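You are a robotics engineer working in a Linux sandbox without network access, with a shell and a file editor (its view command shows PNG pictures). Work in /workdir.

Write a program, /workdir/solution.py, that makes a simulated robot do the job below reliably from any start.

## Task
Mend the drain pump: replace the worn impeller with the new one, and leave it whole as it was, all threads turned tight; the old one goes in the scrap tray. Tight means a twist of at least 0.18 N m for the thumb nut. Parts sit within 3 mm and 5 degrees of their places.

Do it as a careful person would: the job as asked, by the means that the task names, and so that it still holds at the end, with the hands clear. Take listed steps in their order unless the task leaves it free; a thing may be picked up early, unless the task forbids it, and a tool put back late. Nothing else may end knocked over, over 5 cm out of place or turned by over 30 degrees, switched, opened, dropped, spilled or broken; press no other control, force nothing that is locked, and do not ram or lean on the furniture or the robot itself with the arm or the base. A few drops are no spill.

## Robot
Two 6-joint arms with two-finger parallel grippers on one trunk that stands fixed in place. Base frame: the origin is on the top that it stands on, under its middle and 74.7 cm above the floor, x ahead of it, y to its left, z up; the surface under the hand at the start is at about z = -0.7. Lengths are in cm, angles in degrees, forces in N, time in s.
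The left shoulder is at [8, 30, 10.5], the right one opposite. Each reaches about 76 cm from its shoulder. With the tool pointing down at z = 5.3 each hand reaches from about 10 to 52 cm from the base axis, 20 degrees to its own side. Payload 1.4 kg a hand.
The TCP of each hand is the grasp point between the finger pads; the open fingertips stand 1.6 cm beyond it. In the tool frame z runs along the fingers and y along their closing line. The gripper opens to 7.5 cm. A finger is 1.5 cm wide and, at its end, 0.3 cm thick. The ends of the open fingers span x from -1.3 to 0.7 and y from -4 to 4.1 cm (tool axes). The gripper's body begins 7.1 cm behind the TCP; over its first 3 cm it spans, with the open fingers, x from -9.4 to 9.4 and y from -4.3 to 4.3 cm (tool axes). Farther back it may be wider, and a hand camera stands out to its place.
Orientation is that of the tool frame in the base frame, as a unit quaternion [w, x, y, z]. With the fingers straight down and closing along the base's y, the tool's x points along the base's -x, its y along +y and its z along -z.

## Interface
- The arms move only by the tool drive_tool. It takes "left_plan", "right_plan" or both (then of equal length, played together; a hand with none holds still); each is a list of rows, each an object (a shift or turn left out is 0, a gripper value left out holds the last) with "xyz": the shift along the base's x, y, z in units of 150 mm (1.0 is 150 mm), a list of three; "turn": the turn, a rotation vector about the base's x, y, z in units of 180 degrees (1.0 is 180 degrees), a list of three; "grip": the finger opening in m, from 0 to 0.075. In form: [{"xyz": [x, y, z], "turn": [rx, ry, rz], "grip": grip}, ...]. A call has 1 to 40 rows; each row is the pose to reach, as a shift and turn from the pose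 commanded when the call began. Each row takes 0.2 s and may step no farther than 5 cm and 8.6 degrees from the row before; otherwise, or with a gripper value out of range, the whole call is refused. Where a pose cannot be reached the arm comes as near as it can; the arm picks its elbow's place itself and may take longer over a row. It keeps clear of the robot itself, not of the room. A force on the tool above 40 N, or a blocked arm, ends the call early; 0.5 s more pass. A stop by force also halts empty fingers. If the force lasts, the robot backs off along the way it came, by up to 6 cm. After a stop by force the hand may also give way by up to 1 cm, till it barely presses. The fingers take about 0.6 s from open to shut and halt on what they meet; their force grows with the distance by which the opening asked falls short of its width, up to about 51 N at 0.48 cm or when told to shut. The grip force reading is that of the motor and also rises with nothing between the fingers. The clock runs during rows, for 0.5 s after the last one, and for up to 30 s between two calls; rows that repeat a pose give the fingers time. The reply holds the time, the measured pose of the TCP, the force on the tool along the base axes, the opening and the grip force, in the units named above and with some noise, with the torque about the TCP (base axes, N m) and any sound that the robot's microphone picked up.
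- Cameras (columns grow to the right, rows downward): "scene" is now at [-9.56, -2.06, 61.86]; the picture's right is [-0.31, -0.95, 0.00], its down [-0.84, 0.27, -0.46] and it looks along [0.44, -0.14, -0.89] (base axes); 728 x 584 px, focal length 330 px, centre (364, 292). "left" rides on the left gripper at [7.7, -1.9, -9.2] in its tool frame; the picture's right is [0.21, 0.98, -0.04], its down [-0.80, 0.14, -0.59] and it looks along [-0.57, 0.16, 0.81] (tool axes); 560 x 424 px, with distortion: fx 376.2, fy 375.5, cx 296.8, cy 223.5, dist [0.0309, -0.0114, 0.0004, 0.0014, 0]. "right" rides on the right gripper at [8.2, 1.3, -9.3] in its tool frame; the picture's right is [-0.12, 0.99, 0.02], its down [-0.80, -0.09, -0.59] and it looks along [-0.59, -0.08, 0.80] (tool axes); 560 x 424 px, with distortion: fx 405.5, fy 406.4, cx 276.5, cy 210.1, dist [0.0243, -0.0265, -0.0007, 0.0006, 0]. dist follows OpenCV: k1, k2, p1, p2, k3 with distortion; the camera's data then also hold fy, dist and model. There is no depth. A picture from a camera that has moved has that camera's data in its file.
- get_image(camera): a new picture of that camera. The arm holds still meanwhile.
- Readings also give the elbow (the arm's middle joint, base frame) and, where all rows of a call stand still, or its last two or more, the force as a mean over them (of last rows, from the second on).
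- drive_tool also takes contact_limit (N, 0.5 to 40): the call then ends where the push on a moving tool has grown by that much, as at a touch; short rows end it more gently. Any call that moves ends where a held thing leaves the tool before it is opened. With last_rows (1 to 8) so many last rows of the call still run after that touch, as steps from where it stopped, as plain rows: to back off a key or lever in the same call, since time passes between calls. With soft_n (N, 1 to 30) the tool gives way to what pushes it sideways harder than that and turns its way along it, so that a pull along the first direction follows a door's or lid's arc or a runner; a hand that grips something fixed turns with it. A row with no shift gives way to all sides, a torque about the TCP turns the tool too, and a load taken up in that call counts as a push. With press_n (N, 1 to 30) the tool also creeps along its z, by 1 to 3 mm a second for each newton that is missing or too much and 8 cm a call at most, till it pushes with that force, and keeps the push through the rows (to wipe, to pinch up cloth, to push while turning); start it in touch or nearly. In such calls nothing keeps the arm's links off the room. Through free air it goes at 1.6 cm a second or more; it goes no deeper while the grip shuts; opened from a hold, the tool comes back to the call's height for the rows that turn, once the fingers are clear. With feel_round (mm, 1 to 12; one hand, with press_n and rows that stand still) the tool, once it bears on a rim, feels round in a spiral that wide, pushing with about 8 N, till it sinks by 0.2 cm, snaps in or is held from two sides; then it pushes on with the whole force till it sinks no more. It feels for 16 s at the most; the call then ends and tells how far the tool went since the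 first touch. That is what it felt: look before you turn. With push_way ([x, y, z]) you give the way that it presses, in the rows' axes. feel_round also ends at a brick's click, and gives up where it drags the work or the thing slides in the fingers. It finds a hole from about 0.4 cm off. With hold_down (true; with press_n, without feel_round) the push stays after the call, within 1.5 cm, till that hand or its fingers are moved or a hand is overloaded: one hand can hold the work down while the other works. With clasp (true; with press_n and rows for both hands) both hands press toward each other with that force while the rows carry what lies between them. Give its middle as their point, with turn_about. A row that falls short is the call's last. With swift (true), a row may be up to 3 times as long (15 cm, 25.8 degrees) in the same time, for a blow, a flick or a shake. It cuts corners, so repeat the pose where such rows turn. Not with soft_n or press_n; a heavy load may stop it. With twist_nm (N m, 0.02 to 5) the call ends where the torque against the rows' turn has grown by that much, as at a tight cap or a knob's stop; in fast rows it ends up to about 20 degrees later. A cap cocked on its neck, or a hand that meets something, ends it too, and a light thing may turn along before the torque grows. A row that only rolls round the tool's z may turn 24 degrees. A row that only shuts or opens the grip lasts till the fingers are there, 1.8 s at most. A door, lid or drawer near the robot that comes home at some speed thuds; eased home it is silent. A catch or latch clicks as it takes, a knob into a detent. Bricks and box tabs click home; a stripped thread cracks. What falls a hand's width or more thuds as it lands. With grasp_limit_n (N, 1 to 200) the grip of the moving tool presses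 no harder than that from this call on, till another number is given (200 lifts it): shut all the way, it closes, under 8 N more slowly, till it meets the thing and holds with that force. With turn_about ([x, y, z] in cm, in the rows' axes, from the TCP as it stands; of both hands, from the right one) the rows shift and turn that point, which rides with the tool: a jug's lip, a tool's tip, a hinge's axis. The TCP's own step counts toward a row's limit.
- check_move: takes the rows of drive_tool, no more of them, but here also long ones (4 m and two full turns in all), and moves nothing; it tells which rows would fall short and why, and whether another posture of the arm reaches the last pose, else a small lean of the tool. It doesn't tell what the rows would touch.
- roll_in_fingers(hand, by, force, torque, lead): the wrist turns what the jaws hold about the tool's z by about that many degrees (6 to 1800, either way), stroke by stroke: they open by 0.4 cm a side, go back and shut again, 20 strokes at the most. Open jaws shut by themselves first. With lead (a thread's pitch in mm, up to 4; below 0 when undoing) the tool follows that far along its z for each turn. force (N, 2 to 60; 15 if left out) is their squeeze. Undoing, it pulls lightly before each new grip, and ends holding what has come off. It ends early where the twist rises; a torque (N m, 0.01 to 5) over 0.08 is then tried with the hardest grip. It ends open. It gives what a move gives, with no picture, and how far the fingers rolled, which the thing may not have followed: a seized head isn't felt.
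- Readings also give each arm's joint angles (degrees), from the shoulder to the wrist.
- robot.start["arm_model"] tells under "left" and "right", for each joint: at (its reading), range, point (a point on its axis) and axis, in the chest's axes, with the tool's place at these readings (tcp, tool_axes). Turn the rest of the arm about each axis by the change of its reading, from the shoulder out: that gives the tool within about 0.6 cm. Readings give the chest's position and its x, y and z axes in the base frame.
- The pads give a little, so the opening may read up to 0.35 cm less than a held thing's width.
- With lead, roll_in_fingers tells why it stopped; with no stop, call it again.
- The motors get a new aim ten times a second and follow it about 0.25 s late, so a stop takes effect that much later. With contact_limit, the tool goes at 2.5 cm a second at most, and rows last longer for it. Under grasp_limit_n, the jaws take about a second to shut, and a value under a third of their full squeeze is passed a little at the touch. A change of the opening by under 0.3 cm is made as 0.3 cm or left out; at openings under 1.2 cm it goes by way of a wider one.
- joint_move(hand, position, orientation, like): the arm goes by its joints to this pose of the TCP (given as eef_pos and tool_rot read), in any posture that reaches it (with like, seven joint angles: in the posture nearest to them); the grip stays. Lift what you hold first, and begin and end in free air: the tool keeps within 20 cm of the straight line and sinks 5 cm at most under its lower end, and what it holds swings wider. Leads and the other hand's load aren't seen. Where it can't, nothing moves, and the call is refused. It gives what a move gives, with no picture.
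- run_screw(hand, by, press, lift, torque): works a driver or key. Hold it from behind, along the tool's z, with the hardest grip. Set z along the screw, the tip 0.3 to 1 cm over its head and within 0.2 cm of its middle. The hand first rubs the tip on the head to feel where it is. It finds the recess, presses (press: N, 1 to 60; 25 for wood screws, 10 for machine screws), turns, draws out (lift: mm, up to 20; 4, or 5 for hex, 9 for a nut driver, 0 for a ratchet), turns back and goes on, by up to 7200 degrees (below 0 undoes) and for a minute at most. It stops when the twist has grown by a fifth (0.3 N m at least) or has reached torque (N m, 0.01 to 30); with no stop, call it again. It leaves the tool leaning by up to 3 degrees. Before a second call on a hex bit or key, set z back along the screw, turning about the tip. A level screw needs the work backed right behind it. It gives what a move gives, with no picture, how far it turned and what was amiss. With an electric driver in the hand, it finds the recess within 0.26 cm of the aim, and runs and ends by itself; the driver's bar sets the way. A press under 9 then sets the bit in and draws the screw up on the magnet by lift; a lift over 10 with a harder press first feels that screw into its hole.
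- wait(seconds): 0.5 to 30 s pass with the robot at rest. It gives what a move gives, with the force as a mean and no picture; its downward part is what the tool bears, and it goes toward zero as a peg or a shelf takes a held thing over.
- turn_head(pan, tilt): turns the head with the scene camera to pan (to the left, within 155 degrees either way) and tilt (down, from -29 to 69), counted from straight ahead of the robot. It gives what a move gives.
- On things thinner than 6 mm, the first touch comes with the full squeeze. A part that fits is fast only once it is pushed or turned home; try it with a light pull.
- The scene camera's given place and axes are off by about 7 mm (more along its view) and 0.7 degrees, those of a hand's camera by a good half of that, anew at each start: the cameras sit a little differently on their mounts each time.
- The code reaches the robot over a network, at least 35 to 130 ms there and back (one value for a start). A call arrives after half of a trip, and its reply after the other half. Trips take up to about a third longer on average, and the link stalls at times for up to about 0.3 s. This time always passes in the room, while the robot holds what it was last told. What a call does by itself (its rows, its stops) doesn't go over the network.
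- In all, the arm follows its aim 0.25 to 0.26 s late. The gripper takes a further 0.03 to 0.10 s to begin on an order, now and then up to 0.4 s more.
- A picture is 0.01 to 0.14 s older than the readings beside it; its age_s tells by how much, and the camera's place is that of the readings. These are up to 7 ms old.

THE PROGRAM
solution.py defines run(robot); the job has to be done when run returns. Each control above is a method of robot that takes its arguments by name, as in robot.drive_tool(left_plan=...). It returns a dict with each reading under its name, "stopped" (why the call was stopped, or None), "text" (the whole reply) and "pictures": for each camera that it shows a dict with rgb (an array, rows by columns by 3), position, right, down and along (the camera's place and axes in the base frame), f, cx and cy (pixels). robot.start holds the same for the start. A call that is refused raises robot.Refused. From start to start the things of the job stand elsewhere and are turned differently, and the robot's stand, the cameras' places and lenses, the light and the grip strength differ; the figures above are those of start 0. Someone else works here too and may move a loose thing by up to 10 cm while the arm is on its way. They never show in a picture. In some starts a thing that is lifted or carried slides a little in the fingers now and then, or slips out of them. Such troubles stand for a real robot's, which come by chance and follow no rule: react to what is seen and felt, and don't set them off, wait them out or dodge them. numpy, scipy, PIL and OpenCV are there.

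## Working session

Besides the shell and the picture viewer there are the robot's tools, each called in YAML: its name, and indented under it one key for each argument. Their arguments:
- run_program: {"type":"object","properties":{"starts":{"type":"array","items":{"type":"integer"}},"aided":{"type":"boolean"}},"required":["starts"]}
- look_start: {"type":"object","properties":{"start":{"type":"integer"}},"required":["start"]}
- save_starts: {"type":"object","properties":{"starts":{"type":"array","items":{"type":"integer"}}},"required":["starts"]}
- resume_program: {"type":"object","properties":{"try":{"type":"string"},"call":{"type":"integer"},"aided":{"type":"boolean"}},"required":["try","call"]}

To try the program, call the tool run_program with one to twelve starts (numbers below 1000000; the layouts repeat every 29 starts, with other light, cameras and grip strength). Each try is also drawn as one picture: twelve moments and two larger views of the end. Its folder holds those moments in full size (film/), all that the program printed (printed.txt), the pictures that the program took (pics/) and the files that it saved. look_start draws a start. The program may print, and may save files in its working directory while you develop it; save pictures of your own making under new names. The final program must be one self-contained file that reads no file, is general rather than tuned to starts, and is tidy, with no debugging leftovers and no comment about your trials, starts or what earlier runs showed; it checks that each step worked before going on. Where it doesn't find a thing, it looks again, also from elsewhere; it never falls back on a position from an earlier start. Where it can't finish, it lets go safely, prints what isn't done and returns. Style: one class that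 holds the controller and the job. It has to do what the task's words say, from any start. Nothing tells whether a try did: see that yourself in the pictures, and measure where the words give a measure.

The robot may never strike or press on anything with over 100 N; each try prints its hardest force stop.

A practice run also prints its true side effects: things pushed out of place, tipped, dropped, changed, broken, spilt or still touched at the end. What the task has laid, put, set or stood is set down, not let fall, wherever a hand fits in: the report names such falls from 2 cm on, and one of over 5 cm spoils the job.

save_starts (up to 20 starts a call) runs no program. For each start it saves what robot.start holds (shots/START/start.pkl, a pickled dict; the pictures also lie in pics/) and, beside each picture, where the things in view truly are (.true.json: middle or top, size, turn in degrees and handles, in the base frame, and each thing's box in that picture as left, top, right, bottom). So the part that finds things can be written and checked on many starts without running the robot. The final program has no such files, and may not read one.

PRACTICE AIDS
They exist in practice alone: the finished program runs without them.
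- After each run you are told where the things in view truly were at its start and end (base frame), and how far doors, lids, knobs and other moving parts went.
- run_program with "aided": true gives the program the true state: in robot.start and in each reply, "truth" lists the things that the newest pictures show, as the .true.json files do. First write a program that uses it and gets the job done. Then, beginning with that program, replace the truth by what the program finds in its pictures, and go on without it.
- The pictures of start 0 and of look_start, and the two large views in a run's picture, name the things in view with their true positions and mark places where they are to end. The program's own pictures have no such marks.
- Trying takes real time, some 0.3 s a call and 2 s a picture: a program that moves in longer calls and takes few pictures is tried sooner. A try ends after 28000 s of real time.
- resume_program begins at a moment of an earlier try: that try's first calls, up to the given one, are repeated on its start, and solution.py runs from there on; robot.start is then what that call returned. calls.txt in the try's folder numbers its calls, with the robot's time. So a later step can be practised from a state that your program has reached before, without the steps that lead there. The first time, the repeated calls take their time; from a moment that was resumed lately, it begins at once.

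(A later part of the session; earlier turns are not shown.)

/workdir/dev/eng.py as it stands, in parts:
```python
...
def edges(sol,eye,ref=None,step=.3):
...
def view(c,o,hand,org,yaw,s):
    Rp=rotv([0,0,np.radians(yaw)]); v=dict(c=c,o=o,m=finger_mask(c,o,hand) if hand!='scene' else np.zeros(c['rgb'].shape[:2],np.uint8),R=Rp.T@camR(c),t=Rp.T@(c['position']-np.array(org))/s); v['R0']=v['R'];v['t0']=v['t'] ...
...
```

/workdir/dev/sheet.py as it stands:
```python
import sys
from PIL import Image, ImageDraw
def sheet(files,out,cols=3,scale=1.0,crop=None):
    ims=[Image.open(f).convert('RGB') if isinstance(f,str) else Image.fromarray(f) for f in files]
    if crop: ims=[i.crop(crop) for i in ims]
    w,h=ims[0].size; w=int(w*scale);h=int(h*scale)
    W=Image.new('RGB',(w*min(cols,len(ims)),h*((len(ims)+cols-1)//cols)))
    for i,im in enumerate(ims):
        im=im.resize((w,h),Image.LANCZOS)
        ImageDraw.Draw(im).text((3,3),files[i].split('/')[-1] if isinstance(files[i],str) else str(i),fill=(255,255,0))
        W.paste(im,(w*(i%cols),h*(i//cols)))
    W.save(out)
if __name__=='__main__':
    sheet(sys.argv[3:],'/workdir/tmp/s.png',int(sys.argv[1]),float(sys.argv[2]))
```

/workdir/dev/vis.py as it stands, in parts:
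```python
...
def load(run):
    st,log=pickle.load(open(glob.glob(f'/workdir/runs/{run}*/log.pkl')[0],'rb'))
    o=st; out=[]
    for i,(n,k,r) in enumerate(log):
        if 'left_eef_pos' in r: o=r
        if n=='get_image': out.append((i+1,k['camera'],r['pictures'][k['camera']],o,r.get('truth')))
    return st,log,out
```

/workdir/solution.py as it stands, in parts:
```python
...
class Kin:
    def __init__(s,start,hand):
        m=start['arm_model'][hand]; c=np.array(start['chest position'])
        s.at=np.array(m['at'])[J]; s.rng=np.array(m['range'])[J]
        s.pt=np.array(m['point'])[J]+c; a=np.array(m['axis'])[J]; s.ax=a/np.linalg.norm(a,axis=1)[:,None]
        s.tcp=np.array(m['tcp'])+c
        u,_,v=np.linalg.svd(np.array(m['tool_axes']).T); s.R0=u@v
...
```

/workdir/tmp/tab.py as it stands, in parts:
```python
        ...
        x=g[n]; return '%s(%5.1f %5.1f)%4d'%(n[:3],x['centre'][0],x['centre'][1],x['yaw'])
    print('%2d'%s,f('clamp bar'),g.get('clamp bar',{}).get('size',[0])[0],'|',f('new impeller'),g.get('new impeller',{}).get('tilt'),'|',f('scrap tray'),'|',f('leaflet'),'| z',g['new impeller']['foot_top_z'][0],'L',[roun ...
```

View /workdir/tmp/s.png

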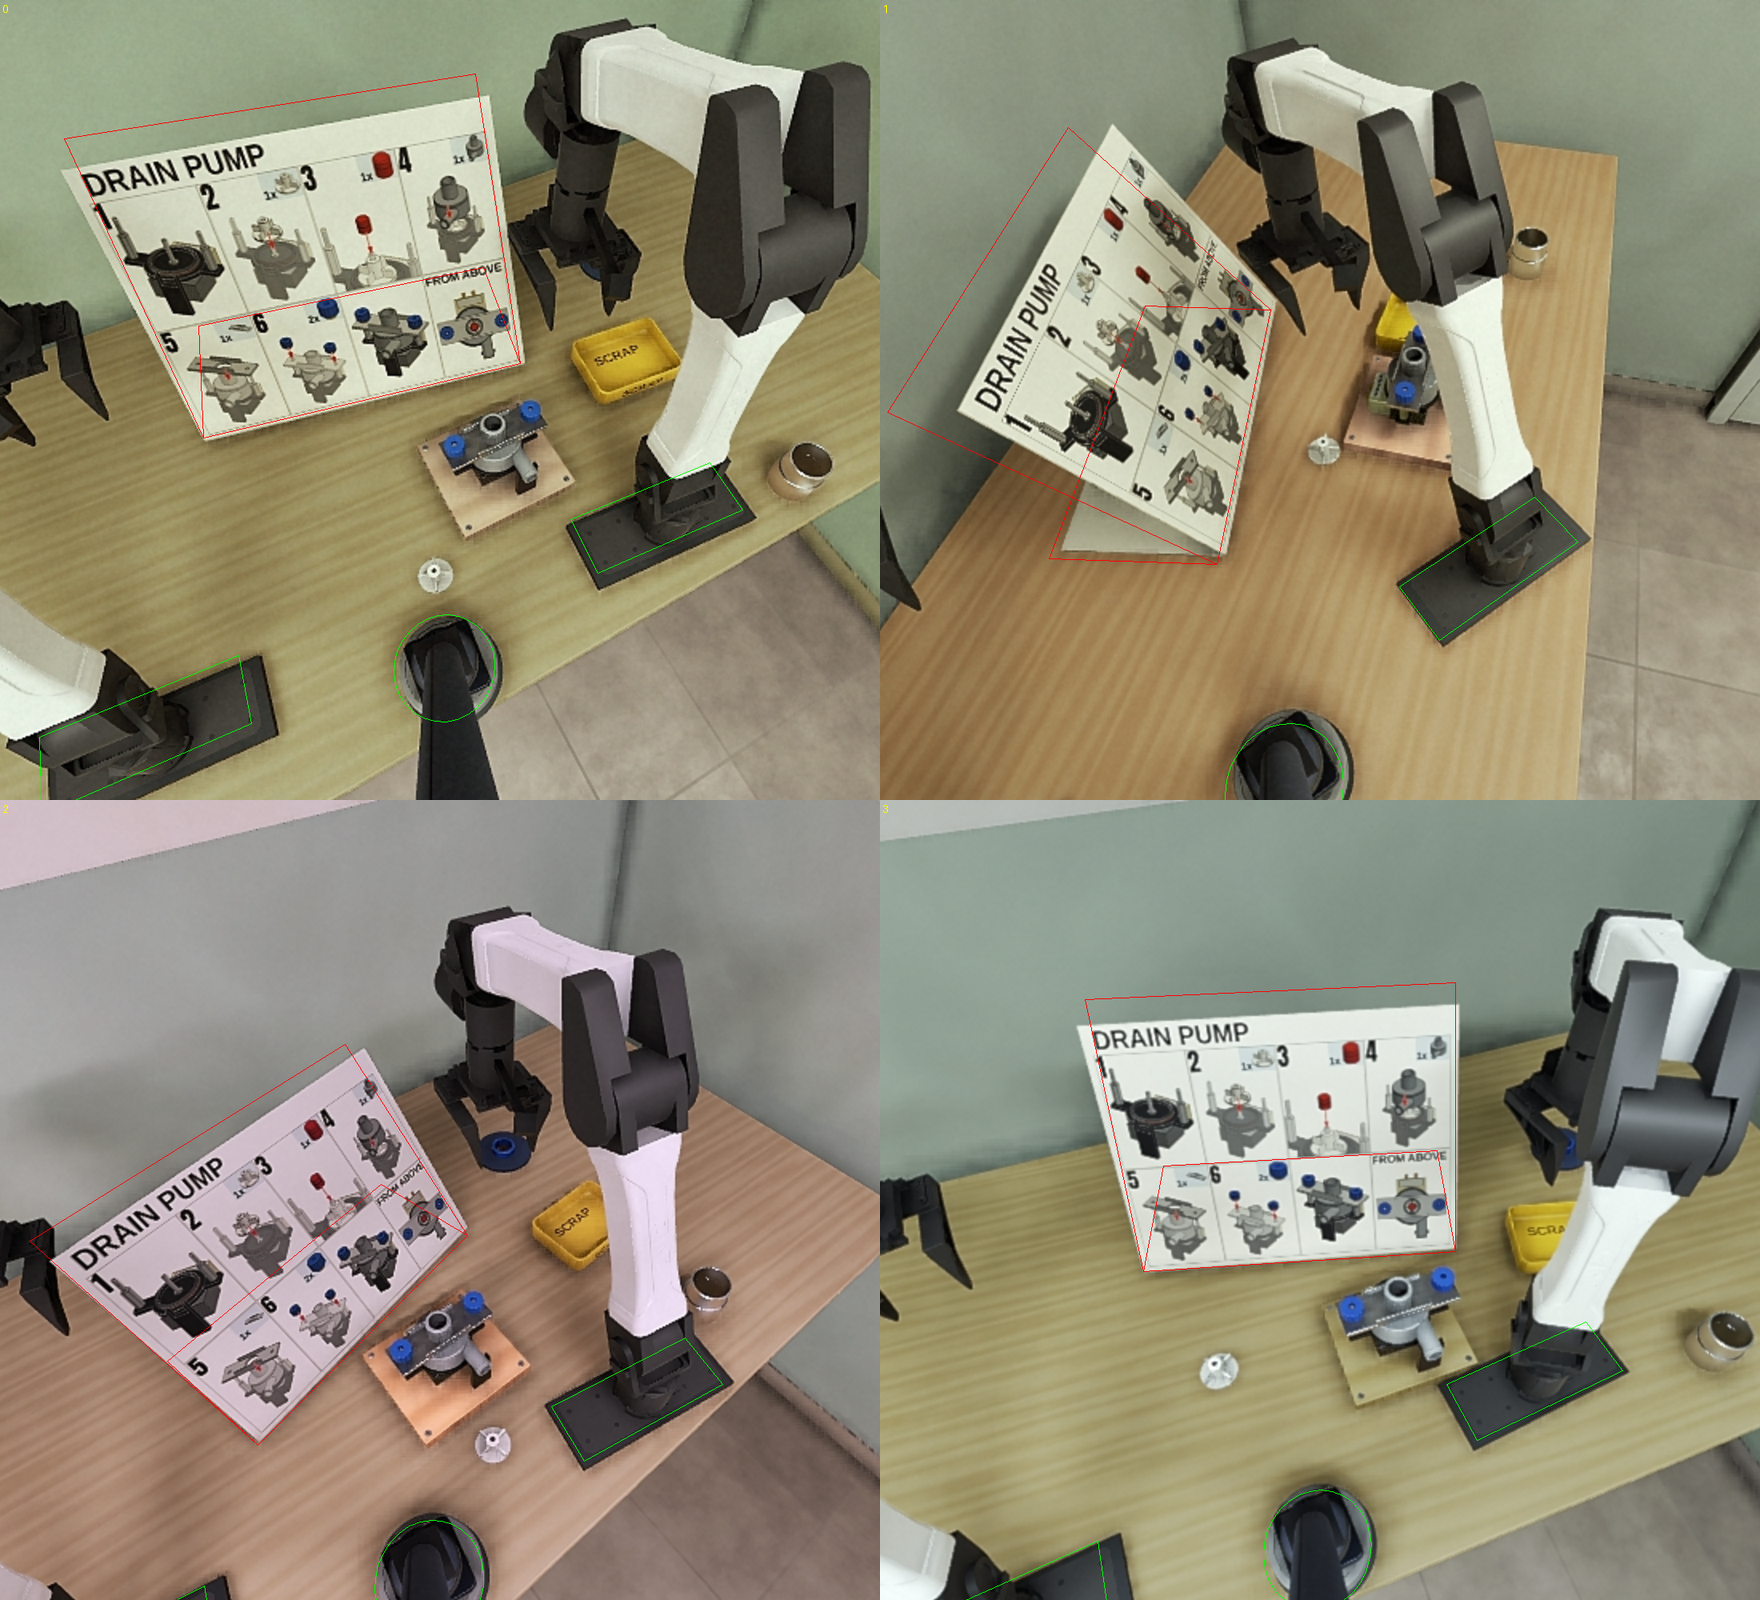

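```bash
mkdir -p /workdir/src && cd /workdir
cat > src/a_geo.py <<'E'
"""Mend the drain pump: take it apart, scrap the worn impeller, build it up with the new one.

Lengths are in cm, angles in radians, and poses are 4 x 4 matrices in the base frame.
The head camera gives the rough lie of things. The hand camera is calibrated on the
outline of the fingers and the arm on the pump; every part is then placed by fitting
the edges of a simple model of it to the hand camera's pictures.
"""
from itertools import combinations, product
from types import SimpleNamespace as Record

import cv2
import numpy as np
from numpy.linalg import inv, norm
from scipy.optimize import least_squares
from scipy.spatial.transform import Rotation

DEG = np.pi / 180
X, Y, Z = np.eye(3)
SAME = np.eye(4)
DOWN = np.diag([-1.0, 1, -1, 1])


# ---------------------------------------------------------------- poses

def shift(vector):
    """Translation; like the other pose helpers it also takes a stack of arguments."""
    pose = np.tile(SAME, np.shape(vector)[:-1] + (1, 1))
    pose[..., :3, 3] = vector
    return pose


def turn(vector, about=(0, 0, 0)):
    """Rotation by a rotation vector about a point."""
    pose = shift(np.zeros(np.shape(vector)))
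    matrix = Rotation.from_rotvec(np.array(vector, float).reshape(-1, 3)).as_matrix()
    pose[..., :3, :3] = matrix.reshape(pose[..., :3, :3].shape)
    return shift(about) @ pose @ shift(-np.array(about))


def spin(axis, angle):
    return turn(np.multiply.outer(angle, axis))


def up(height):
    return shift(np.multiply.outer(height, Z))


def place(pose):
    return pose[..., :3, 3]


def rotation(pose):
    return Rotation.from_matrix(pose[..., :3, :3]).as_rotvec()


def carry(pose, points):
    return np.asarray(points) @ np.swapaxes(pose[..., :3, :3], -1, -2) + pose[..., None, :3, 3]


def tilt(pose):
    """Angle between the z axis of a pose and the vertical."""
    return np.arccos(np.clip(pose[..., 2, 2], -1, 1))


def line(start, end, step):
    """Poses from start (left out) to end, at most step apart."""
    way, twist = place(end) - place(start), rotation(end @ inv(start))
    count = int(max(norm(way) / step, norm(twist) / (6 * DEG))) + 1
    share = np.arange(1, count + 1)[:, None] / count
    return shift(share * way) @ turn(share * twist, place(start)) @ start


# ---------------------------------------------------------------- the robot's build

BASES = {"left": (6, 30, 0), "right": (6, -30, 0)}
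JOINT_AXES = (Z, Y, Y, Y, X, Z)
LINKS = np.array([(2, 0, 10.5), (0, 0, 26.4), (24.5, 0, 6), (0, 0, -7.4), (0, 0, 0),
                  (-4.4, 0, -16.63)])
JOINT_RANGES = np.array([(-145, -88, -88, -178, -88, -118), (145, 118, 85, -2, 88, 118)]) * DEG
FINGERTIP = 1.5
# The outline of a finger as its camera sees it: tool frame, y counted from the pad.
FINGER = np.array([(0.51, 2.34, -4.95), (0.52, 0.77, -1.21), (0.51, 0.29, 1.5), (0.51, 0.01, 1.5),
                   (-0.65, 0.01, 1.5), (-2.4, 0.04, -0.5), (-3.98, 0.16, -2.2), (-5.61, 0.27, -4)])


def link_poses(side, joints):
    """Poses at the shoulder, the elbow, the three wrist joints and the TCP."""
    poses = [shift(BASES[side])]
    for index, (axis, link) in enumerate(zip(JOINT_AXES, LINKS)):
        poses.append(poses[-1] @ spin(axis, joints[..., index]) @ shift(link))
    return poses[1:-1] + [poses[-1] @ DOWN]


def tool_pose(side, joints):
    return link_poses(side, joints)[-1]


def joint_angles(side, pose):
    """Inverse kinematics; NaN where the pose is out of reach."""
    wrist = shift(-np.array(BASES[side])) @ pose @ DOWN @ shift(-LINKS[5])
    swing = np.arctan2(wrist[..., 1, 3], wrist[..., 0, 3])
    wrist = spin(Z, -swing) @ wrist
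    pitch = np.arctan2(wrist[..., 0, 2], wrist[..., 2, 2])
    out = wrist[..., 0, 3] - LINKS[3, 2] * np.sin(pitch) - LINKS[0, 0]
    high = wrist[..., 2, 3] - LINKS[3, 2] * np.cos(pitch) - LINKS[0, 2]
    upper, fore = norm(LINKS[1]), norm(LINKS[2])
    with np.errstate(invalid="ignore"):
        bend = np.arccos((out ** 2 + high ** 2 - upper ** 2 - fore ** 2) / (2 * upper * fore))
    shoulder = np.arctan2(out, high) - np.arctan2(fore * np.sin(bend), upper + fore * np.cos(bend))
    elbow = bend - np.arctan2(LINKS[2, 0], LINKS[2, 2])
    return np.stack([swing, shoulder, elbow, pitch - shoulder - elbow,
                     -np.arcsin(np.clip(wrist[..., 1, 2], -1, 1)),
                     np.arctan2(wrist[..., 1, 0], wrist[..., 1, 1])], -1)


def hand_balls(gap):
    """Balls (x, y, z, radius) in the tool frame that fill fingers, wrist and camera."""
    balls = [(8.8, 1.2, -10.3, 2.6), (8.8, -1.2, -10.3, 2.6), (4, 0, -12, 2),
             (-4.4, 0, -12, 4.2), (-4.4, 0, -16.6, 4.5)]
    balls += [(x, y, -8.4, 2) for x in (-7.8, -4.4, -1) for y in (-2.6, 2.6)]
    for height, sign in product((0.15, 0.8, 1.6, 2.7, 4, 5.5, 7), (1, -1)):
        radius = np.interp(height, (0, 2.7, 6.5), (0.15, 0.39, 1.2))
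        far = np.interp(height, (0, 5.5, 7), (-0.65, -5.6, -9))
        balls += [(x, sign * (gap / 2 + radius), FINGERTIP - height, radius)
                  for x in np.linspace(far + radius, 0.51 - radius, 3)]
    return np.array(balls)


def carry_balls(pose, balls):
    centres = carry(pose, balls[:, :3])
    return np.concatenate([centres, np.broadcast_to(balls[:, 3:], centres[..., :1].shape)], -1)


def arm_balls(poses):
    """Balls that fill the upper arm (the first six) and the forearm."""
    upper = np.array([(0, 0, 0, 4.2)] + [(0, 0, z, 3) for z in (4, 7, 10, 14, 18)])
    fore = np.array([(0, 0, 0, 5.5), (5, 0, 5, 5), (11, 0, 6, 3.8), (17, 0, 6, 3.8),
                     (24.5, 0, 6, 4.8), (26, 0, 1, 4.8)])
    return np.concatenate([carry_balls(poses[1] @ shift(-LINKS[1]), upper),
                           carry_balls(poses[2] @ shift(-LINKS[2]), fore)], -2)


# ---------------------------------------------------------------- the things' build

def box(xs, ys, zs, edges="top bottom side"):
    """A block; edges names those of its edges that show in a picture."""
    low, high = np.sort([xs, ys, zs]).T
    return Record(round=False, pose=shift((low + high) / 2), half=(high - low) / 2, edges=edges)


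def drum(radius, zs, x=0, y=0, edges="top bottom side", pose=SAME):
    return Record(round=True, pose=pose @ shift((x, y, sum(zs) / 2)), edges=edges,
                  half=np.array([radius, radius, (zs[1] - zs[0]) / 2]))


def circle(radius, z, x=0, y=0):
    return drum(radius, (z, z), x, y, "top")


# The pump's frame: origin on the shaft at the top of the plate, x along the clamp bar,
# the outlet toward -y. A part's frame lies in the middle of its foot.
STUD = 5.127
PLATE = 1.8
SIGNS = (1, -1)
IMPELLER = [drum(2.17, (0, 0.23)), drum(0.79, (0.23, 2.37), edges="top"), circle(0.34, 2.37),
            box((-2.1, 2.1), (-0.12, 0.12), (0.2, 1.5), ""),
            box((-0.12, 0.12), (-2.1, 2.1), (0.2, 1.5), "")]
SHAPES = {
    "pump": [box((-7.82, 7.82), (-7.22, 7.22), (-PLATE, 0), "top"),
             box((-3.05, 3.05), (-2.33, 2.71), (0, 2.56)),
             box((-2.64, 2.64), (2, 5.53), (0, 2.72), "top"),
             drum(3.72, (3.3, 3.93), edges="top"), drum(3.08, (3.9, 4.38), edges="top"),
             drum(0.29, (4.3, 7.23), edges="top side"),
             box((0.43, 3.11), (-5.69, -4.93), (0, 4.38)),
             *(box((x, x + 0.31), (-5.69, -4.93), (4.3, 5.84)) for x in (0.43, 2.8)),
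             *(circle(0.39, 0.05, a * 6.95, b * 6.35) for a in SIGNS for b in SIGNS),
             *(box((a * 3.3, a * 6.01), (-1, 1), (3.3, 3.7), "top") for a in SIGNS),
             *(drum(0.57, (3.7, 7), a * STUD, edges="side") for a in SIGNS),
             *(drum(0.27, (7, 9.21), a * STUD, edges="top side") for a in SIGNS)],
    "thumb nut": [drum(1.21, (0.56, 1.81)), drum(0.7, (0, 0.6), edges=""), circle(0.32, 1.81)],
    "clamp bar": [box((-6.5, 6.5), (-2.02, 2.02), (0, 0.49)), circle(1.56, 0.49),
                  *(circle(0.36, 0.49, a * STUD) for a in SIGNS),
                  *(box((-3.15, 3.15), (a * 1.82, a * 2.03), (0.4, 1.27), "top") for a in SIGNS)],
    "housing": [drum(3.41, (0, 3.07)), drum(1.49, (3, 6.07), edges="top side"), circle(1.07, 6.07),
                drum(1, (1, 6.5), 1.78, 1.47, "top side", spin(X, 90 * DEG))],
    "shaft clip": [drum(0.75, (0, 1.35))],
    "worn impeller": IMPELLER,
    "new impeller": IMPELLER,
    "scrap tray": [box((-6.5, 6.5), (-5, 5), (0, 0.4), ""),
                   *(box((-6.5, 6.5), (a * 4.7, a * 5), (0, 3), "top") for a in SIGNS),
                   *(box((a * 6.2, a * 6.5), (-5, 5), (0, 3), "top") for a in SIGNS)],
    "leaflet": [Record(round=False, pose=spin(X, -25 * DEG) @ shift((0, 0.1, 14.65)),
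                       half=np.array([21, 0.1, 14.65]), edges="top bottom side"),
                box((-21, 21), (1, 19.3), (0, 0.5), "")],
    "robot": [drum(6, (-1, 3)), drum(3.2, (0, 70), pose=spin(Y, -10 * DEG)),
              *(box((1.3, 10.7), (a * 19, a * 41), (-1, 2.2)) for a in SIGNS),
              *(drum(4.2, (0, 9), 6, a * 30) for a in SIGNS)],
}
TABLE = box((-200, 200), (-200, 200), (-50, 0), "")


def sized(name, scale=1.0):
    """The solids of a thing at its size."""
    return [Record(round=solid.round, half=solid.half * scale, edges=solid.edges,
                   pose=shift(place(solid.pose) * (scale - 1)) @ solid.pose)
            for solid in SHAPES[name]]


def corners(solid):
    """Points whose hull is the solid, in its thing's frame."""
    angles = np.arange(12) * 30 * DEG
    rim = np.c_[np.cos(angles), np.sin(angles)] if solid.round else list(product(SIGNS, SIGNS))
    return carry(solid.pose, np.array([(x, y, z) for x, y in rim for z in SIGNS]) * solid.half)


def clearance(balls, things):
    """The least distance of each set of balls from the things; below 0 where they overlap."""
    least = np.full(balls.shape[:-2], np.inf)
    centres = balls[..., :3].reshape(-1, 3)
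    for thing in things:
        for solid in thing.solids:
            x, y, z = np.abs(carry(inv(thing.pose @ solid.pose), centres)).T
            if solid.round:
                beyond = np.array([np.hypot(x, y) - solid.half[0], z - solid.half[2]])
            else:
                beyond = np.array([x, y, z]) - solid.half[:, None]
            distance = norm(np.maximum(beyond, 0), axis=0) + np.minimum(beyond.max(0), 0)
            least = np.minimum(least, (distance.reshape(balls.shape[:-1]) - balls[..., 3]).min(-1))
    return least


def hidden(points, eye, things):
    """Which points lie behind one of the things, seen from eye."""
    behind = np.zeros(len(points), bool)
    for thing in things:
        for solid in thing.solids:
            half = solid.half - 0.03
            if half[2] < 0:
                continue
            frame = inv(thing.pose @ solid.pose)
            start = carry(frame, points)
            way = carry(frame, [eye]) - start + 1e-9
            near, far = np.sort([(-half - start) / way, (half - start) / way], axis=0)
            if solid.round:
                a, b = (way[:, :2] ** 2).sum(1), (start * way)[:, :2].sum(1)
                c = (start[:, :2] ** 2).sum(1) - half[0] ** 2
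                root = np.sqrt(np.maximum(b * b - a * c, 0))
                near[:, :2], far[:, :2] = ((-b - root) / a)[:, None], ((root - b) / a)[:, None]
            behind |= np.maximum(near.max(1), 0) < np.minimum(far.min(1), 1)
    return behind


def edge_points(solid, eye, step):
    """Rows (point, direction) along a solid's edges as seen from eye, in its own frame."""
    a, b, c = solid.half
    levels = [z for name, z in (("top", c), ("bottom", -c)) if name in solid.edges]
    rows, straight = [np.zeros((0, 6))], []
    if solid.round:
        angle = np.linspace(0, 2 * np.pi, max(8, int(6.3 * a / step)), endpoint=False)
        cos, sin, flat = np.cos(angle), np.sin(angle), 0 * angle
        rows += [np.c_[a * cos, a * sin, flat + z, -sin, cos, flat] for z in levels]
        graze = np.arctan2(eye[1], eye[0]) + np.arccos(a / max(a, norm(eye[:2]))) * np.array(SIGNS)
        posts = list(zip(a * np.cos(graze), a * np.sin(graze)))
    else:
        posts = [(a, b), (-a, b), (-a, -b), (a, -b)]
        straight += [((*posts[k - 1], z), (*posts[k], z)) for k in range(4) for z in levels]
    if "side" in solid.edges:
        straight += [((*post, -c), (*post, c)) for post in posts]
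    return np.vstack(rows + [along(*ends, step) for ends in straight])


def along(start, end, step):
    """Rows (point, direction) on a straight edge."""
    way = np.subtract(end, start)
    count = max(1, int(norm(way) / step))
    share = (np.arange(count)[:, None] + 0.7) / (count + 0.4)
    return np.c_[start + share * way, np.tile(way / norm(way), (count, 1))]


E
cat > src/b_vis.py <<'E'
# ---------------------------------------------------------------- pictures

def camera_pose(picture):
    left, _, right = np.linalg.svd(np.c_[picture["right"], picture["down"], picture["along"]])
    pose = shift(picture["position"])
    pose[:3, :3] = left @ right
    return pose


def make_view(picture, pose):
    """A picture with its camera; mask marks the pixels that the robot covers."""
    image = cv2.GaussianBlur(np.asarray(picture["rgb"], np.float32), (0, 0), 0.6)
    return Record(image=image, pose=pose, mask=np.zeros(image.shape[:2], np.uint8),
                  focal=np.array([picture["f"], picture.get("fy", picture["f"])], float),
                  centre=np.array([picture["cx"], picture["cy"]], float),
                  lens=np.array(picture.get("dist", np.zeros(5)), float))


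def project(view, points):
    local = carry(inv(view.pose), points)
    x, y = np.clip(np.moveaxis(local[..., :2] / np.maximum(local[..., 2:], 0.1), -1, 0), -20, 20)
    k1, k2, p1, p2, _ = view.lens
    square = np.minimum(x * x + y * y, 1.5)
    gain = 1 + k1 * square + k2 * square ** 2 + 2 * (p1 * y + p2 * x)
    return np.stack([x * gain + p2 * square, y * gain + p1 * square], -1) * view.focal + view.centre


def unproject(view, pixel, height):
    """The point at this height that a pixel shows."""
    flat = np.array([[(pixel - view.centre) / view.focal]], float)
    ray = view.pose[:3, :3] @ np.r_[cv2.undistortPoints(flat, np.eye(3), view.lens).ravel(), 1]
    return place(view.pose) + ray * (height - view.pose[2, 3]) / min(ray[2], -0.05)


def pixels_per_cm(view, point):
    return view.focal[0] / max(carry(inv(view.pose), [point])[0, 2], 1)


def lookup(layer, pixels, outside=0):
    """The values of a picture-sized layer at the pixels."""
    column, row = np.moveaxis(np.rint(pixels).astype(int), -1, 0)
    inside = (column > 2) & (row > 2) & (column < layer.shape[1] - 3) & (row < layer.shape[0] - 3)
    return np.where(inside, layer[row * inside, column * inside], outside)


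def fill_hull(layer, pixels):
    cv2.fillConvexPoly(layer, cv2.convexHull(np.rint(pixels * 8).astype(np.int32)), 1, shift=3)


def grown(layer, pixels):
    return cv2.dilate(layer.astype(np.uint8), np.ones((2 * int(pixels) + 1,) * 2, np.uint8))


def silhouette(view, things):
    layer = np.zeros_like(view.mask)
    for thing in things:
        for solid in thing.solids:
            fill_hull(layer, project(view, carry(thing.pose, corners(solid))))
    return layer


def visible_edges(view, things, others=()):
    """Rows (point, direction) along those edges of the things that the view shows."""
    eye, rows = place(view.pose), []
    step = (6 if len(things) > 1 else 3.5) / pixels_per_cm(view, place(things[0].pose))
    for thing in things:
        for solid in thing.solids:
            frame = thing.pose @ solid.pose
            local = edge_points(solid, carry(inv(frame), [eye])[0], step)
            rows.append(np.c_[carry(frame, local[:, :3]), local[:, 3:] @ frame[:3, :3].T])
    rows = np.vstack(rows)
    rows = rows[lookup(view.mask, project(view, rows[:, :3]), 1) == 0]
    return rows[~hidden(rows[:, :3], eye, [*things, *others])]


def nearest_edges(image, pixels, normals, reach, dark_inside):
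    """How far along each normal the picture has an edge, and a weight for its strength."""
    steps = np.arange(-int(4 * reach) - 2, int(4 * reach) + 3) / 2
    lines = pixels[:, None] + steps[:, None] * normals[:, None]
    across = (normals[:, ::-1] * (1, -1))[:, None]
    profile = np.mean([cv2.remap(image, np.float32(lines + k * across), None, cv2.INTER_LINEAR,
                                 borderMode=cv2.BORDER_REPLICATE) for k in (-1.2, 0, 1.2)], axis=0)
    change = profile[:, 2:] - profile[:, :-2]
    slope = norm(change, axis=2)
    before, here, after, steps = slope[:, :-2], slope[:, 1:-1], slope[:, 2:], steps[2:-2]
    peak = (here >= after) & (here > before) & (here > 4)
    if dark_inside:
        behind = np.pad(profile.max(2), ((0, 0), (3, 0)), "edge")[:, :len(steps)]
        peak &= (change.sum(2)[:, 1:-1] > 0) & (behind < 70)
    best = (peak * np.sqrt(here) * np.exp(-0.5 * (steps / reach) ** 2)).argmax(1)
    before, here, after, peak = (v[np.arange(len(best)), best] for v in (before, here, after, peak))
    between = 0.25 * (before - after) / np.minimum(before - 2 * here + after, -1e-6)
    return peak * (steps[best] + between), peak * np.minimum(here / 15, 1)


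def align(view, edges, frame, spread, reach, guess=np.zeros(6), dark_inside=False):
    """The motion that lays model edges on the picture's edges, and the share that match.

    spread is the size to be expected of the shift along and the turn about frame's axes;
    reach is how many pixels off the edges may lie at first.
    """
    if len(edges) < 12:
        return SAME, 0.0
    local = Record(**{**vars(view), "pose": inv(frame) @ view.pose})
    state, stiffness = np.array(guess, float), np.diag(1 / np.square(spread))
    for width in [*np.geomspace(reach, 1.5, 2 + int(2.2 * np.log(reach / 1.5))), 1.5]:
        motion = shift(state[:3]) @ turn(state[3:])
        points = carry(motion, edges[:, :3])
        pixels = project(local, points)
        flow = np.stack([project(local, points + 0.01 * axis) - pixels for axis in (X, Y, Z)], 1)
        tangents = np.einsum("nk,nkp->np", edges[:, 3:] @ motion[:3, :3].T, flow)
        normals = tangents[:, ::-1] * (-1, 1) / (norm(tangents, axis=1)[:, None] + 1e-12)
        offset, weight = nearest_edges(view.image, pixels, normals, width, dark_inside)
        pull = np.einsum("nkp,np->nk", flow, normals) / 0.01
        slopes = np.c_[pull, np.cross(points - state[:3], pull)]
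        change = np.zeros(6)
        for tolerance in np.array([0.8, 0.8, 0.4, 0.4, 0.4]) * width:
            trust = slopes.T * weight / (1 + ((slopes @ change - offset) / tolerance) ** 2)
            trust /= width ** 2
            change = np.linalg.solve(trust @ slopes + stiffness, trust @ offset - stiffness @ state)
        state += change
    match = np.mean(weight * np.exp(-0.5 * (slopes @ change - offset) ** 2))
    return frame @ shift(state[:3]) @ turn(state[3:]) @ inv(frame), match


def finger_edges(gap):
    """Rows (point, direction) along the outline of both fingers, in the tool frame."""
    rows = np.vstack([along(a, b, 0.3 if norm(a - b) > 1 else 0.13)
                      for a, b in zip(FINGER, FINGER[1:])]) + (0, gap / 2, 0, 0, 0, 0)
    return np.vstack([rows, rows * (1, -1, 1, -1, 1, -1)])


def colours(view, wood):
    """Layers that mark each colour, judged against the log colour of the wooden top."""
    red, green, blue = np.moveaxis(np.log(view.image + 8) - wood, -1, 0)
    cool, light = blue - red, (red + green) / 2
    grey = (cool > 0.11) & (blue - green > 0.03) & (view.image[..., 2] < 1.5 * view.image[..., 0])
    return {"blue": (cool > 0.8) & (view.image[..., 2] > 1.5 * view.image[..., 0] + 12),
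            "red": green - red < -0.6,
            "yellow": (blue - green < -0.45) & (light > -0.9),
            "white": grey & (blue > 0),
            "grey": grey & (light > -1.5),
            "brown": (light < -0.45) & (green - red < -0.08) & (green - red > -0.6) & (cool < 0.05),
            "wood": (abs(cool) < 0.13) & (abs(green - red) < 0.07) & (abs(light) < 0.5)}


def patches(layer):
    """The connected patches of a layer, as (area, centre, layer of the patch)."""
    closed = cv2.morphologyEx(layer.astype(np.uint8), cv2.MORPH_CLOSE, np.ones((3, 3), np.uint8))
    count, labels, stats, centres = cv2.connectedComponentsWithStats(closed)
    for label in sorted(range(1, count), key=lambda k: -stats[k, cv2.CC_STAT_AREA])[:40]:
        yield stats[label, cv2.CC_STAT_AREA], centres[label], labels == label


def find_leaflet(view, height):
    """Pose and size at which the leaflet's border parts paper best from what is behind it."""
    paper = cv2.morphologyEx(np.log(view.image[..., 2] + 8), cv2.MORPH_CLOSE, np.ones((7, 7)))
    paper = np.where(view.mask, np.nan, cv2.GaussianBlur(paper, (0, 0), 1))
    sheet = SHAPES["leaflet"][0]
    rim = np.array([point for k in np.linspace(-0.85, 0.85, 6) for sign in SIGNS
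                    for point in ((k, 0, sign), (sign, 0, k))])

    def contrast(states, width):
        poses = shift(np.c_[states[:, :2], 0 * states[:, 0] + height]) @ spin(Z, states[:, 2])
        poses[:, :3, :3] *= states[:, 3, None, None]
        inner, outer = (lookup(paper, project(view, carry(poses @ sheet.pose, points)), np.nan)
                        for points in (rim * sheet.half + k * np.trunc(rim) for k in (-width, width)))
        return np.nan_to_num(np.clip((inner - outer) / 0.25, -1, 1), nan=0.3).mean(1)

    states = np.array(list(product(range(20, 56, 2), range(-50, 51, 3),
                                   np.arange(-165, -14, 6) * DEG, [1.0])))
    random = np.random.default_rng(0)
    for width in (3, 2.2, 1.6, 1.2, 0.9, 0.7, 0.5, 0.4):
        best = states[np.argsort(-contrast(states, width))[:30]]
        states = np.repeat(best, 60, 0) + random.normal(size=(1800, 4)) * width * (0.4, 0.4, 0.02, 0.015)
    x, y, yaw, scale = np.median(best, axis=0)
    return shift((x, y, height)) @ spin(Z, yaw), scale, contrast(best, 0.6).mean()


E
cat > dev/lib.py <<'E'
import sys,json,glob,pickle,time
sys.path.insert(0,'/workdir/dev')
from sheet import sheet
exec(''.join(open(f).read() for f in sorted(glob.glob('/workdir/src/*.py'))))
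np.set_printoptions(precision=2,suppress=True,linewidth=200)
def shot(s):
    d=pickle.load(open(f'/workdir/shots/{s}/start.pkl','rb')); T=json.load(open(glob.glob(f'/workdir/shots/{s}/pics/*scene.true.json')[0]))
    T=T if isinstance(T,list) else T['things']
    return d,{t['name']:t for t in T}
def yawof(p): return np.arctan2(p[1,0],p[0,0])/DEG
def overlay(view,things,others=(),k=2,col=(0,255,0),im=None,gamma=.8):
    if im is None: im=cv2.resize((255*(view.image/255)**gamma).astype(np.uint8),None,fx=k,fy=k,interpolation=cv2.INTER_CUBIC)
    for u in project(view,visible_edges(view,things,others)[:,:3]): cv2.circle(im,tuple(np.round((u+.5)*k-.5).astype(int).tolist()),1 if k>1 else 0,col,-1)
    return im
E
cat > tmp/t.py <<'E'
exec(open('dev/lib.py').read())
ims=[]
for s in range(40):
    d,T=shot(s); c=d['pictures']['scene']; v=make_view(c,camera_pose(c))
    for h in BASES:
        q=d[h+'_tool_rot']; P=shift(d[h+'_eef_pos']); P[:3,:3]=Rotation.from_quat(q[1:]+q[:1]).as_matrix()
        L=link_poses(h,joint_angles(h,P)); assert abs(L[-1]-P).max()<1e-6
        for b in np.vstack([arm_balls(L),carry_balls(P,hand_balls(7.5))]):
            cv2.circle(v.mask,tuple(project(v,[b[:3]])[0].astype(int).tolist()),int((b[3]+1.2)*pixels_per_cm(v,b[:3])),1,-1)
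    v.mask|=silhouette(v,[Record(pose=SAME,solids=sized('robot'))])
    t0=time.time(); P,sc,m=find_leaflet(v,-.5); t=T.get('leaflet')
    if t: print(s,round(time.time()-t0,1),round(m,2),carry(P,[[0,9.64*sc,0]])[0,:2]-t['centre'][:2],round(yawof(P)-t['yaw'],1),round(sc*42-t['size'][0],1))
    if s in(2,5,10,16,20,34):
        g=np.array([(x,y,-.5) for x in range(10,30) for y in range(-40,40)]); px=project(v,g); px=px[lookup(v.mask,px,1)==0].astype(int)
        wood=np.median(np.log(v.image[px[:,1],px[:,0]]+8),0); C=colours(v,wood)
        im=overlay(v,[Record(pose=P,solids=sized('leaflet',sc))],k=1,col=(255,0,0))
        for n,col in(('wood',(0,160,0)),('grey',(0,200,200)),('white',(255,0,255)),('yellow',(255,255,0)),('blue',(0,0,255)),('red',(255,0,0)),('brown',(255,128,0))): im[C[n]]=im[C[n]]*.5+np.array(col)*.5
        im[v.mask>0]//=2; ims.append(im)
sheet(ims,'tmp/s.png',3,.9)
E
python tmp/t.py
```

```text
0 0.2 0.3 [-20.97 -56.23] -72.3 -5.7
1 0.1 0.3 [-24.87 -57.23] -69.3 -5.5
2 0.1 0.3 [-15.77 -57.43] -65.3 -1.0
3 0.1 0.3 [-25.37 -78.23] -78.3 -5.1
4 0.1 0.3 [-17.87 -62.03] -66.3 -3.2
5 0.1 0.3 [-23.87 -51.13] -129.3 -3.0
6 0.1 0.3 [-15.57 -59.73] -102.3 0.2
7 0.1 0.3 [-23.27 -76.83] -70.3 -5.0
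8 0.1 0.3 [-14.87 -51.53] -78.3 -5.2
9 0.1 0.3 [-19.97 -53.73] -52.3 -0.5
11 0.1 0.3 [-29.57 -68.73] -66.3 -5.1
12 0.1 0.3 [-18.37 -60.43] -95.3 -1.1
13 0.1 0.3 [-21.17 -62.43] -105.3 -1.9
14 0.1 0.3 [-25.27 -84.93] -56.3 -4.2
15 0.1 0.3 [-19.37 -85.33] -70.3 -1.2
16 0.1 0.3 [-26.17 -40.43] -78.3 -2.7
17 0.1 0.3 [-22.27 -38.23] -80.3 0.2
18 0.1 0.3 [-26.47 -76.03] -59.3 -1.7
19 0.1 0.3 [-16.17 -61.63] -93.3 -1.9
20 0.1 0.3 [-25.07 -85.63] -63.3 -5.7
21 0.1 0.3 [-17.47 -47.73] -85.3 -0.9
22 0.1 0.3 [-20.47 -46.93] -56.3 -3.7
23 0.1 0.3 [-20.77 -39.93] -68.3 -2.6
24 0.1 0.3 [-23.27 -65.93] -45.3 -0.8
25 0.1 0.3 [-22.37 -68.53] -85.3 -3.4
26 0.1 0.3 [-18.57 -78.83] -79.3 -4.7
27 0.1 0.3 [-18.37 -83.53] -69.3 -4.4
28 0.1 0.3 [-16.67 -61.63] -75.3 -0.7
29 0.1 0.3 [-20.97 -56.23] -72.3 -5.7
30 0.1 0.3 [-24.87 -57.23] -69.3 -5.5
31 0.1 0.3 [-15.77 -57.43] -65.3 -1.0
32 0.1 0.3 [-25.37 -78.23] -78.3 -5.1
33 0.1 0.3 [-17.87 -62.03] -66.3 -3.2
34 0.1 0.74 [-2.81  4.49] 0.8 2.1
35 0.1 0.3 [-15.57 -59.73] -102.3 0.2
36 0.1 0.3 [-23.27 -76.83] -70.3 -5.0
37 0.1 0.3 [-14.87 -51.53] -78.3 -5.2
38 0.1 0.3 [-19.97 -53.73] -52.3 -0.5
numpy/_core/fromnumeric.py:3860: RuntimeWarning: Mean of empty slice.
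  return _methods._mean(a, axis=axis, dtype=dtype,
numpy/_core/_methods.py:136: RuntimeWarning: invalid value encountered in divide
  ret = um.true_divide(
```

View /workdir/tmp/s.png

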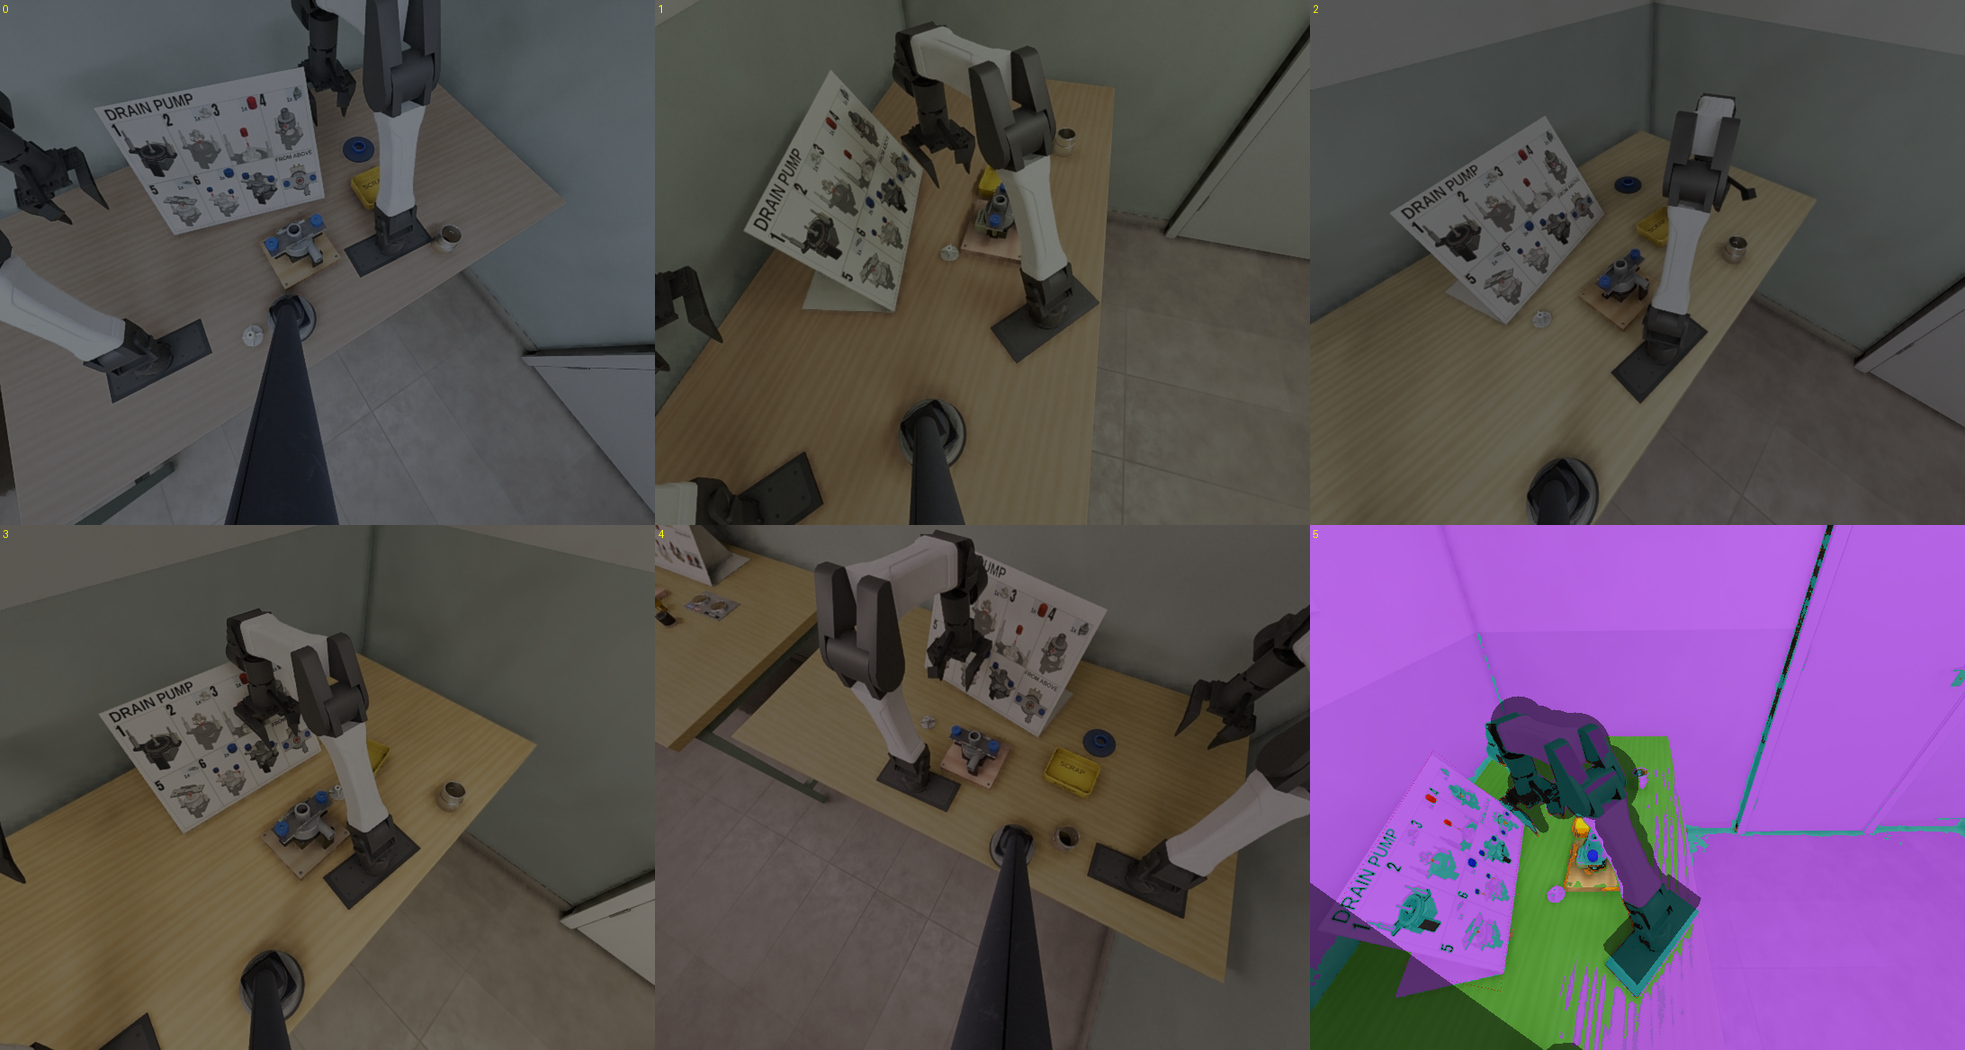

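```bash
cd /workdir && python - <<'E'
import re
p='src/a_geo.py'; s=open(p).read()
s=s.replace("drum(3.2, (0, 70), pose=spin(Y, -10 * DEG))","drum(2.8, (0, 48), pose=spin(Y, -15 * DEG))")
open(p,'w').write(s)
p='src/b_vis.py'; s=open(p).read()
s=s.replace("""    grey = (cool > 0.11) & (blue - green > 0.03) & (view.image[..., 2] < 1.5 * view.image[..., 0])
""","""    halfway = max(0.11, 0.45 * (wood[0] - wood[2]))
    grey = (cool > halfway) & (view.image[..., 2] < 1.5 * view.image[..., 0])
""").replace("(abs(cool) < 0.13) & (abs(green - red) < 0.07)","(abs(cool) < halfway) & (abs(green - red) < 0.1)")
open(p,'w').write(s)
E
python tmp/t.py
```

```text
0 0.1 0.81 [ 0.61 -1.48] -0.0 1.1
1 0.1 0.87 [ 0.12 -0.59] 0.7 0.7
2 0.1 0.84 [ 3.15 -0.68] -0.8 1.6
3 0.1 0.78 [1.17 1.01] 0.9 1.1
4 0.1 0.88 [ 1.25 -0.21] 0.3 0.4
5 0.1 0.76 [ 0.63 -0.36] 1.8 2.3
6 0.1 0.87 [1.4  0.18] 2.1 1.5
7 0.1 0.76 [ 1.29 -0.38] 0.4 1.3
8 0.1 0.85 [0.99 0.37] 0.0 0.5
9 0.1 0.79 [-0.02 -0.34] -2.1 0.3
11 0.2 0.79 [1.44 3.3 ] 0.3 2.3
12 0.1 0.92 [2.25 0.51] -0.3 1.3
13 0.1 0.88 [2.47 0.09] 0.5 1.6
14 0.1 0.73 [0.66 0.14] -0.4 1.8
15 0.1 0.71 [ 1.74 -0.55] -0.1 2.1
16 0.1 0.77 [-0.3  -0.42] 0.5 1.0
17 0.1 0.71 [ 2.17 -0.09] -0.2 2.0
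18 0.1 0.79 [-0.62  0.37] 0.3 1.1
19 0.1 0.75 [1.   0.12] 3.0 1.1
20 0.1 0.74 [-0.77 -1.5 ] -1.2 0.4
21 0.1 0.82 [-0.14 -0.55] 1.2 1.5
22 0.1 0.93 [ 0.92 -0.2 ] 0.8 0.6
23 0.1 0.77 [ 2.43 -0.09] -0.3 1.9
24 0.1 0.83 [-0.86 -0.3 ] -1.0 0.5
25 0.1 0.8 [-0.44  0.88] -0.7 2.0
26 0.1 0.78 [-0.31  0.38] -0.1 1.1
27 0.1 0.76 [2.05 0.82] -1.5 2.2
28 0.1 0.92 [-0.34 -1.35] 0.0 -0.0
29 0.1 0.78 [0.82 0.19] 0.3 1.1
30 0.1 0.67 [6.97 4.82] -0.2 -4.3
31 0.1 0.84 [-1.15 -0.07] 0.9 0.3
32 0.1 0.8 [-1.33  0.13] -0.2 0.4
33 0.1 0.82 [1.32 0.02] -0.5 1.4
34 0.1 0.72 [-0.74  2.81] 0.9 2.2
35 0.1 0.84 [1.16 0.14] 1.0 0.8
36 0.1 0.8 [0.84 0.25] 0.7 1.7
37 0.1 0.67 [9.44 3.4 ] 0.4 -3.5
38 0.1 0.82 [0.14 0.1 ] -1.0 0.8
```

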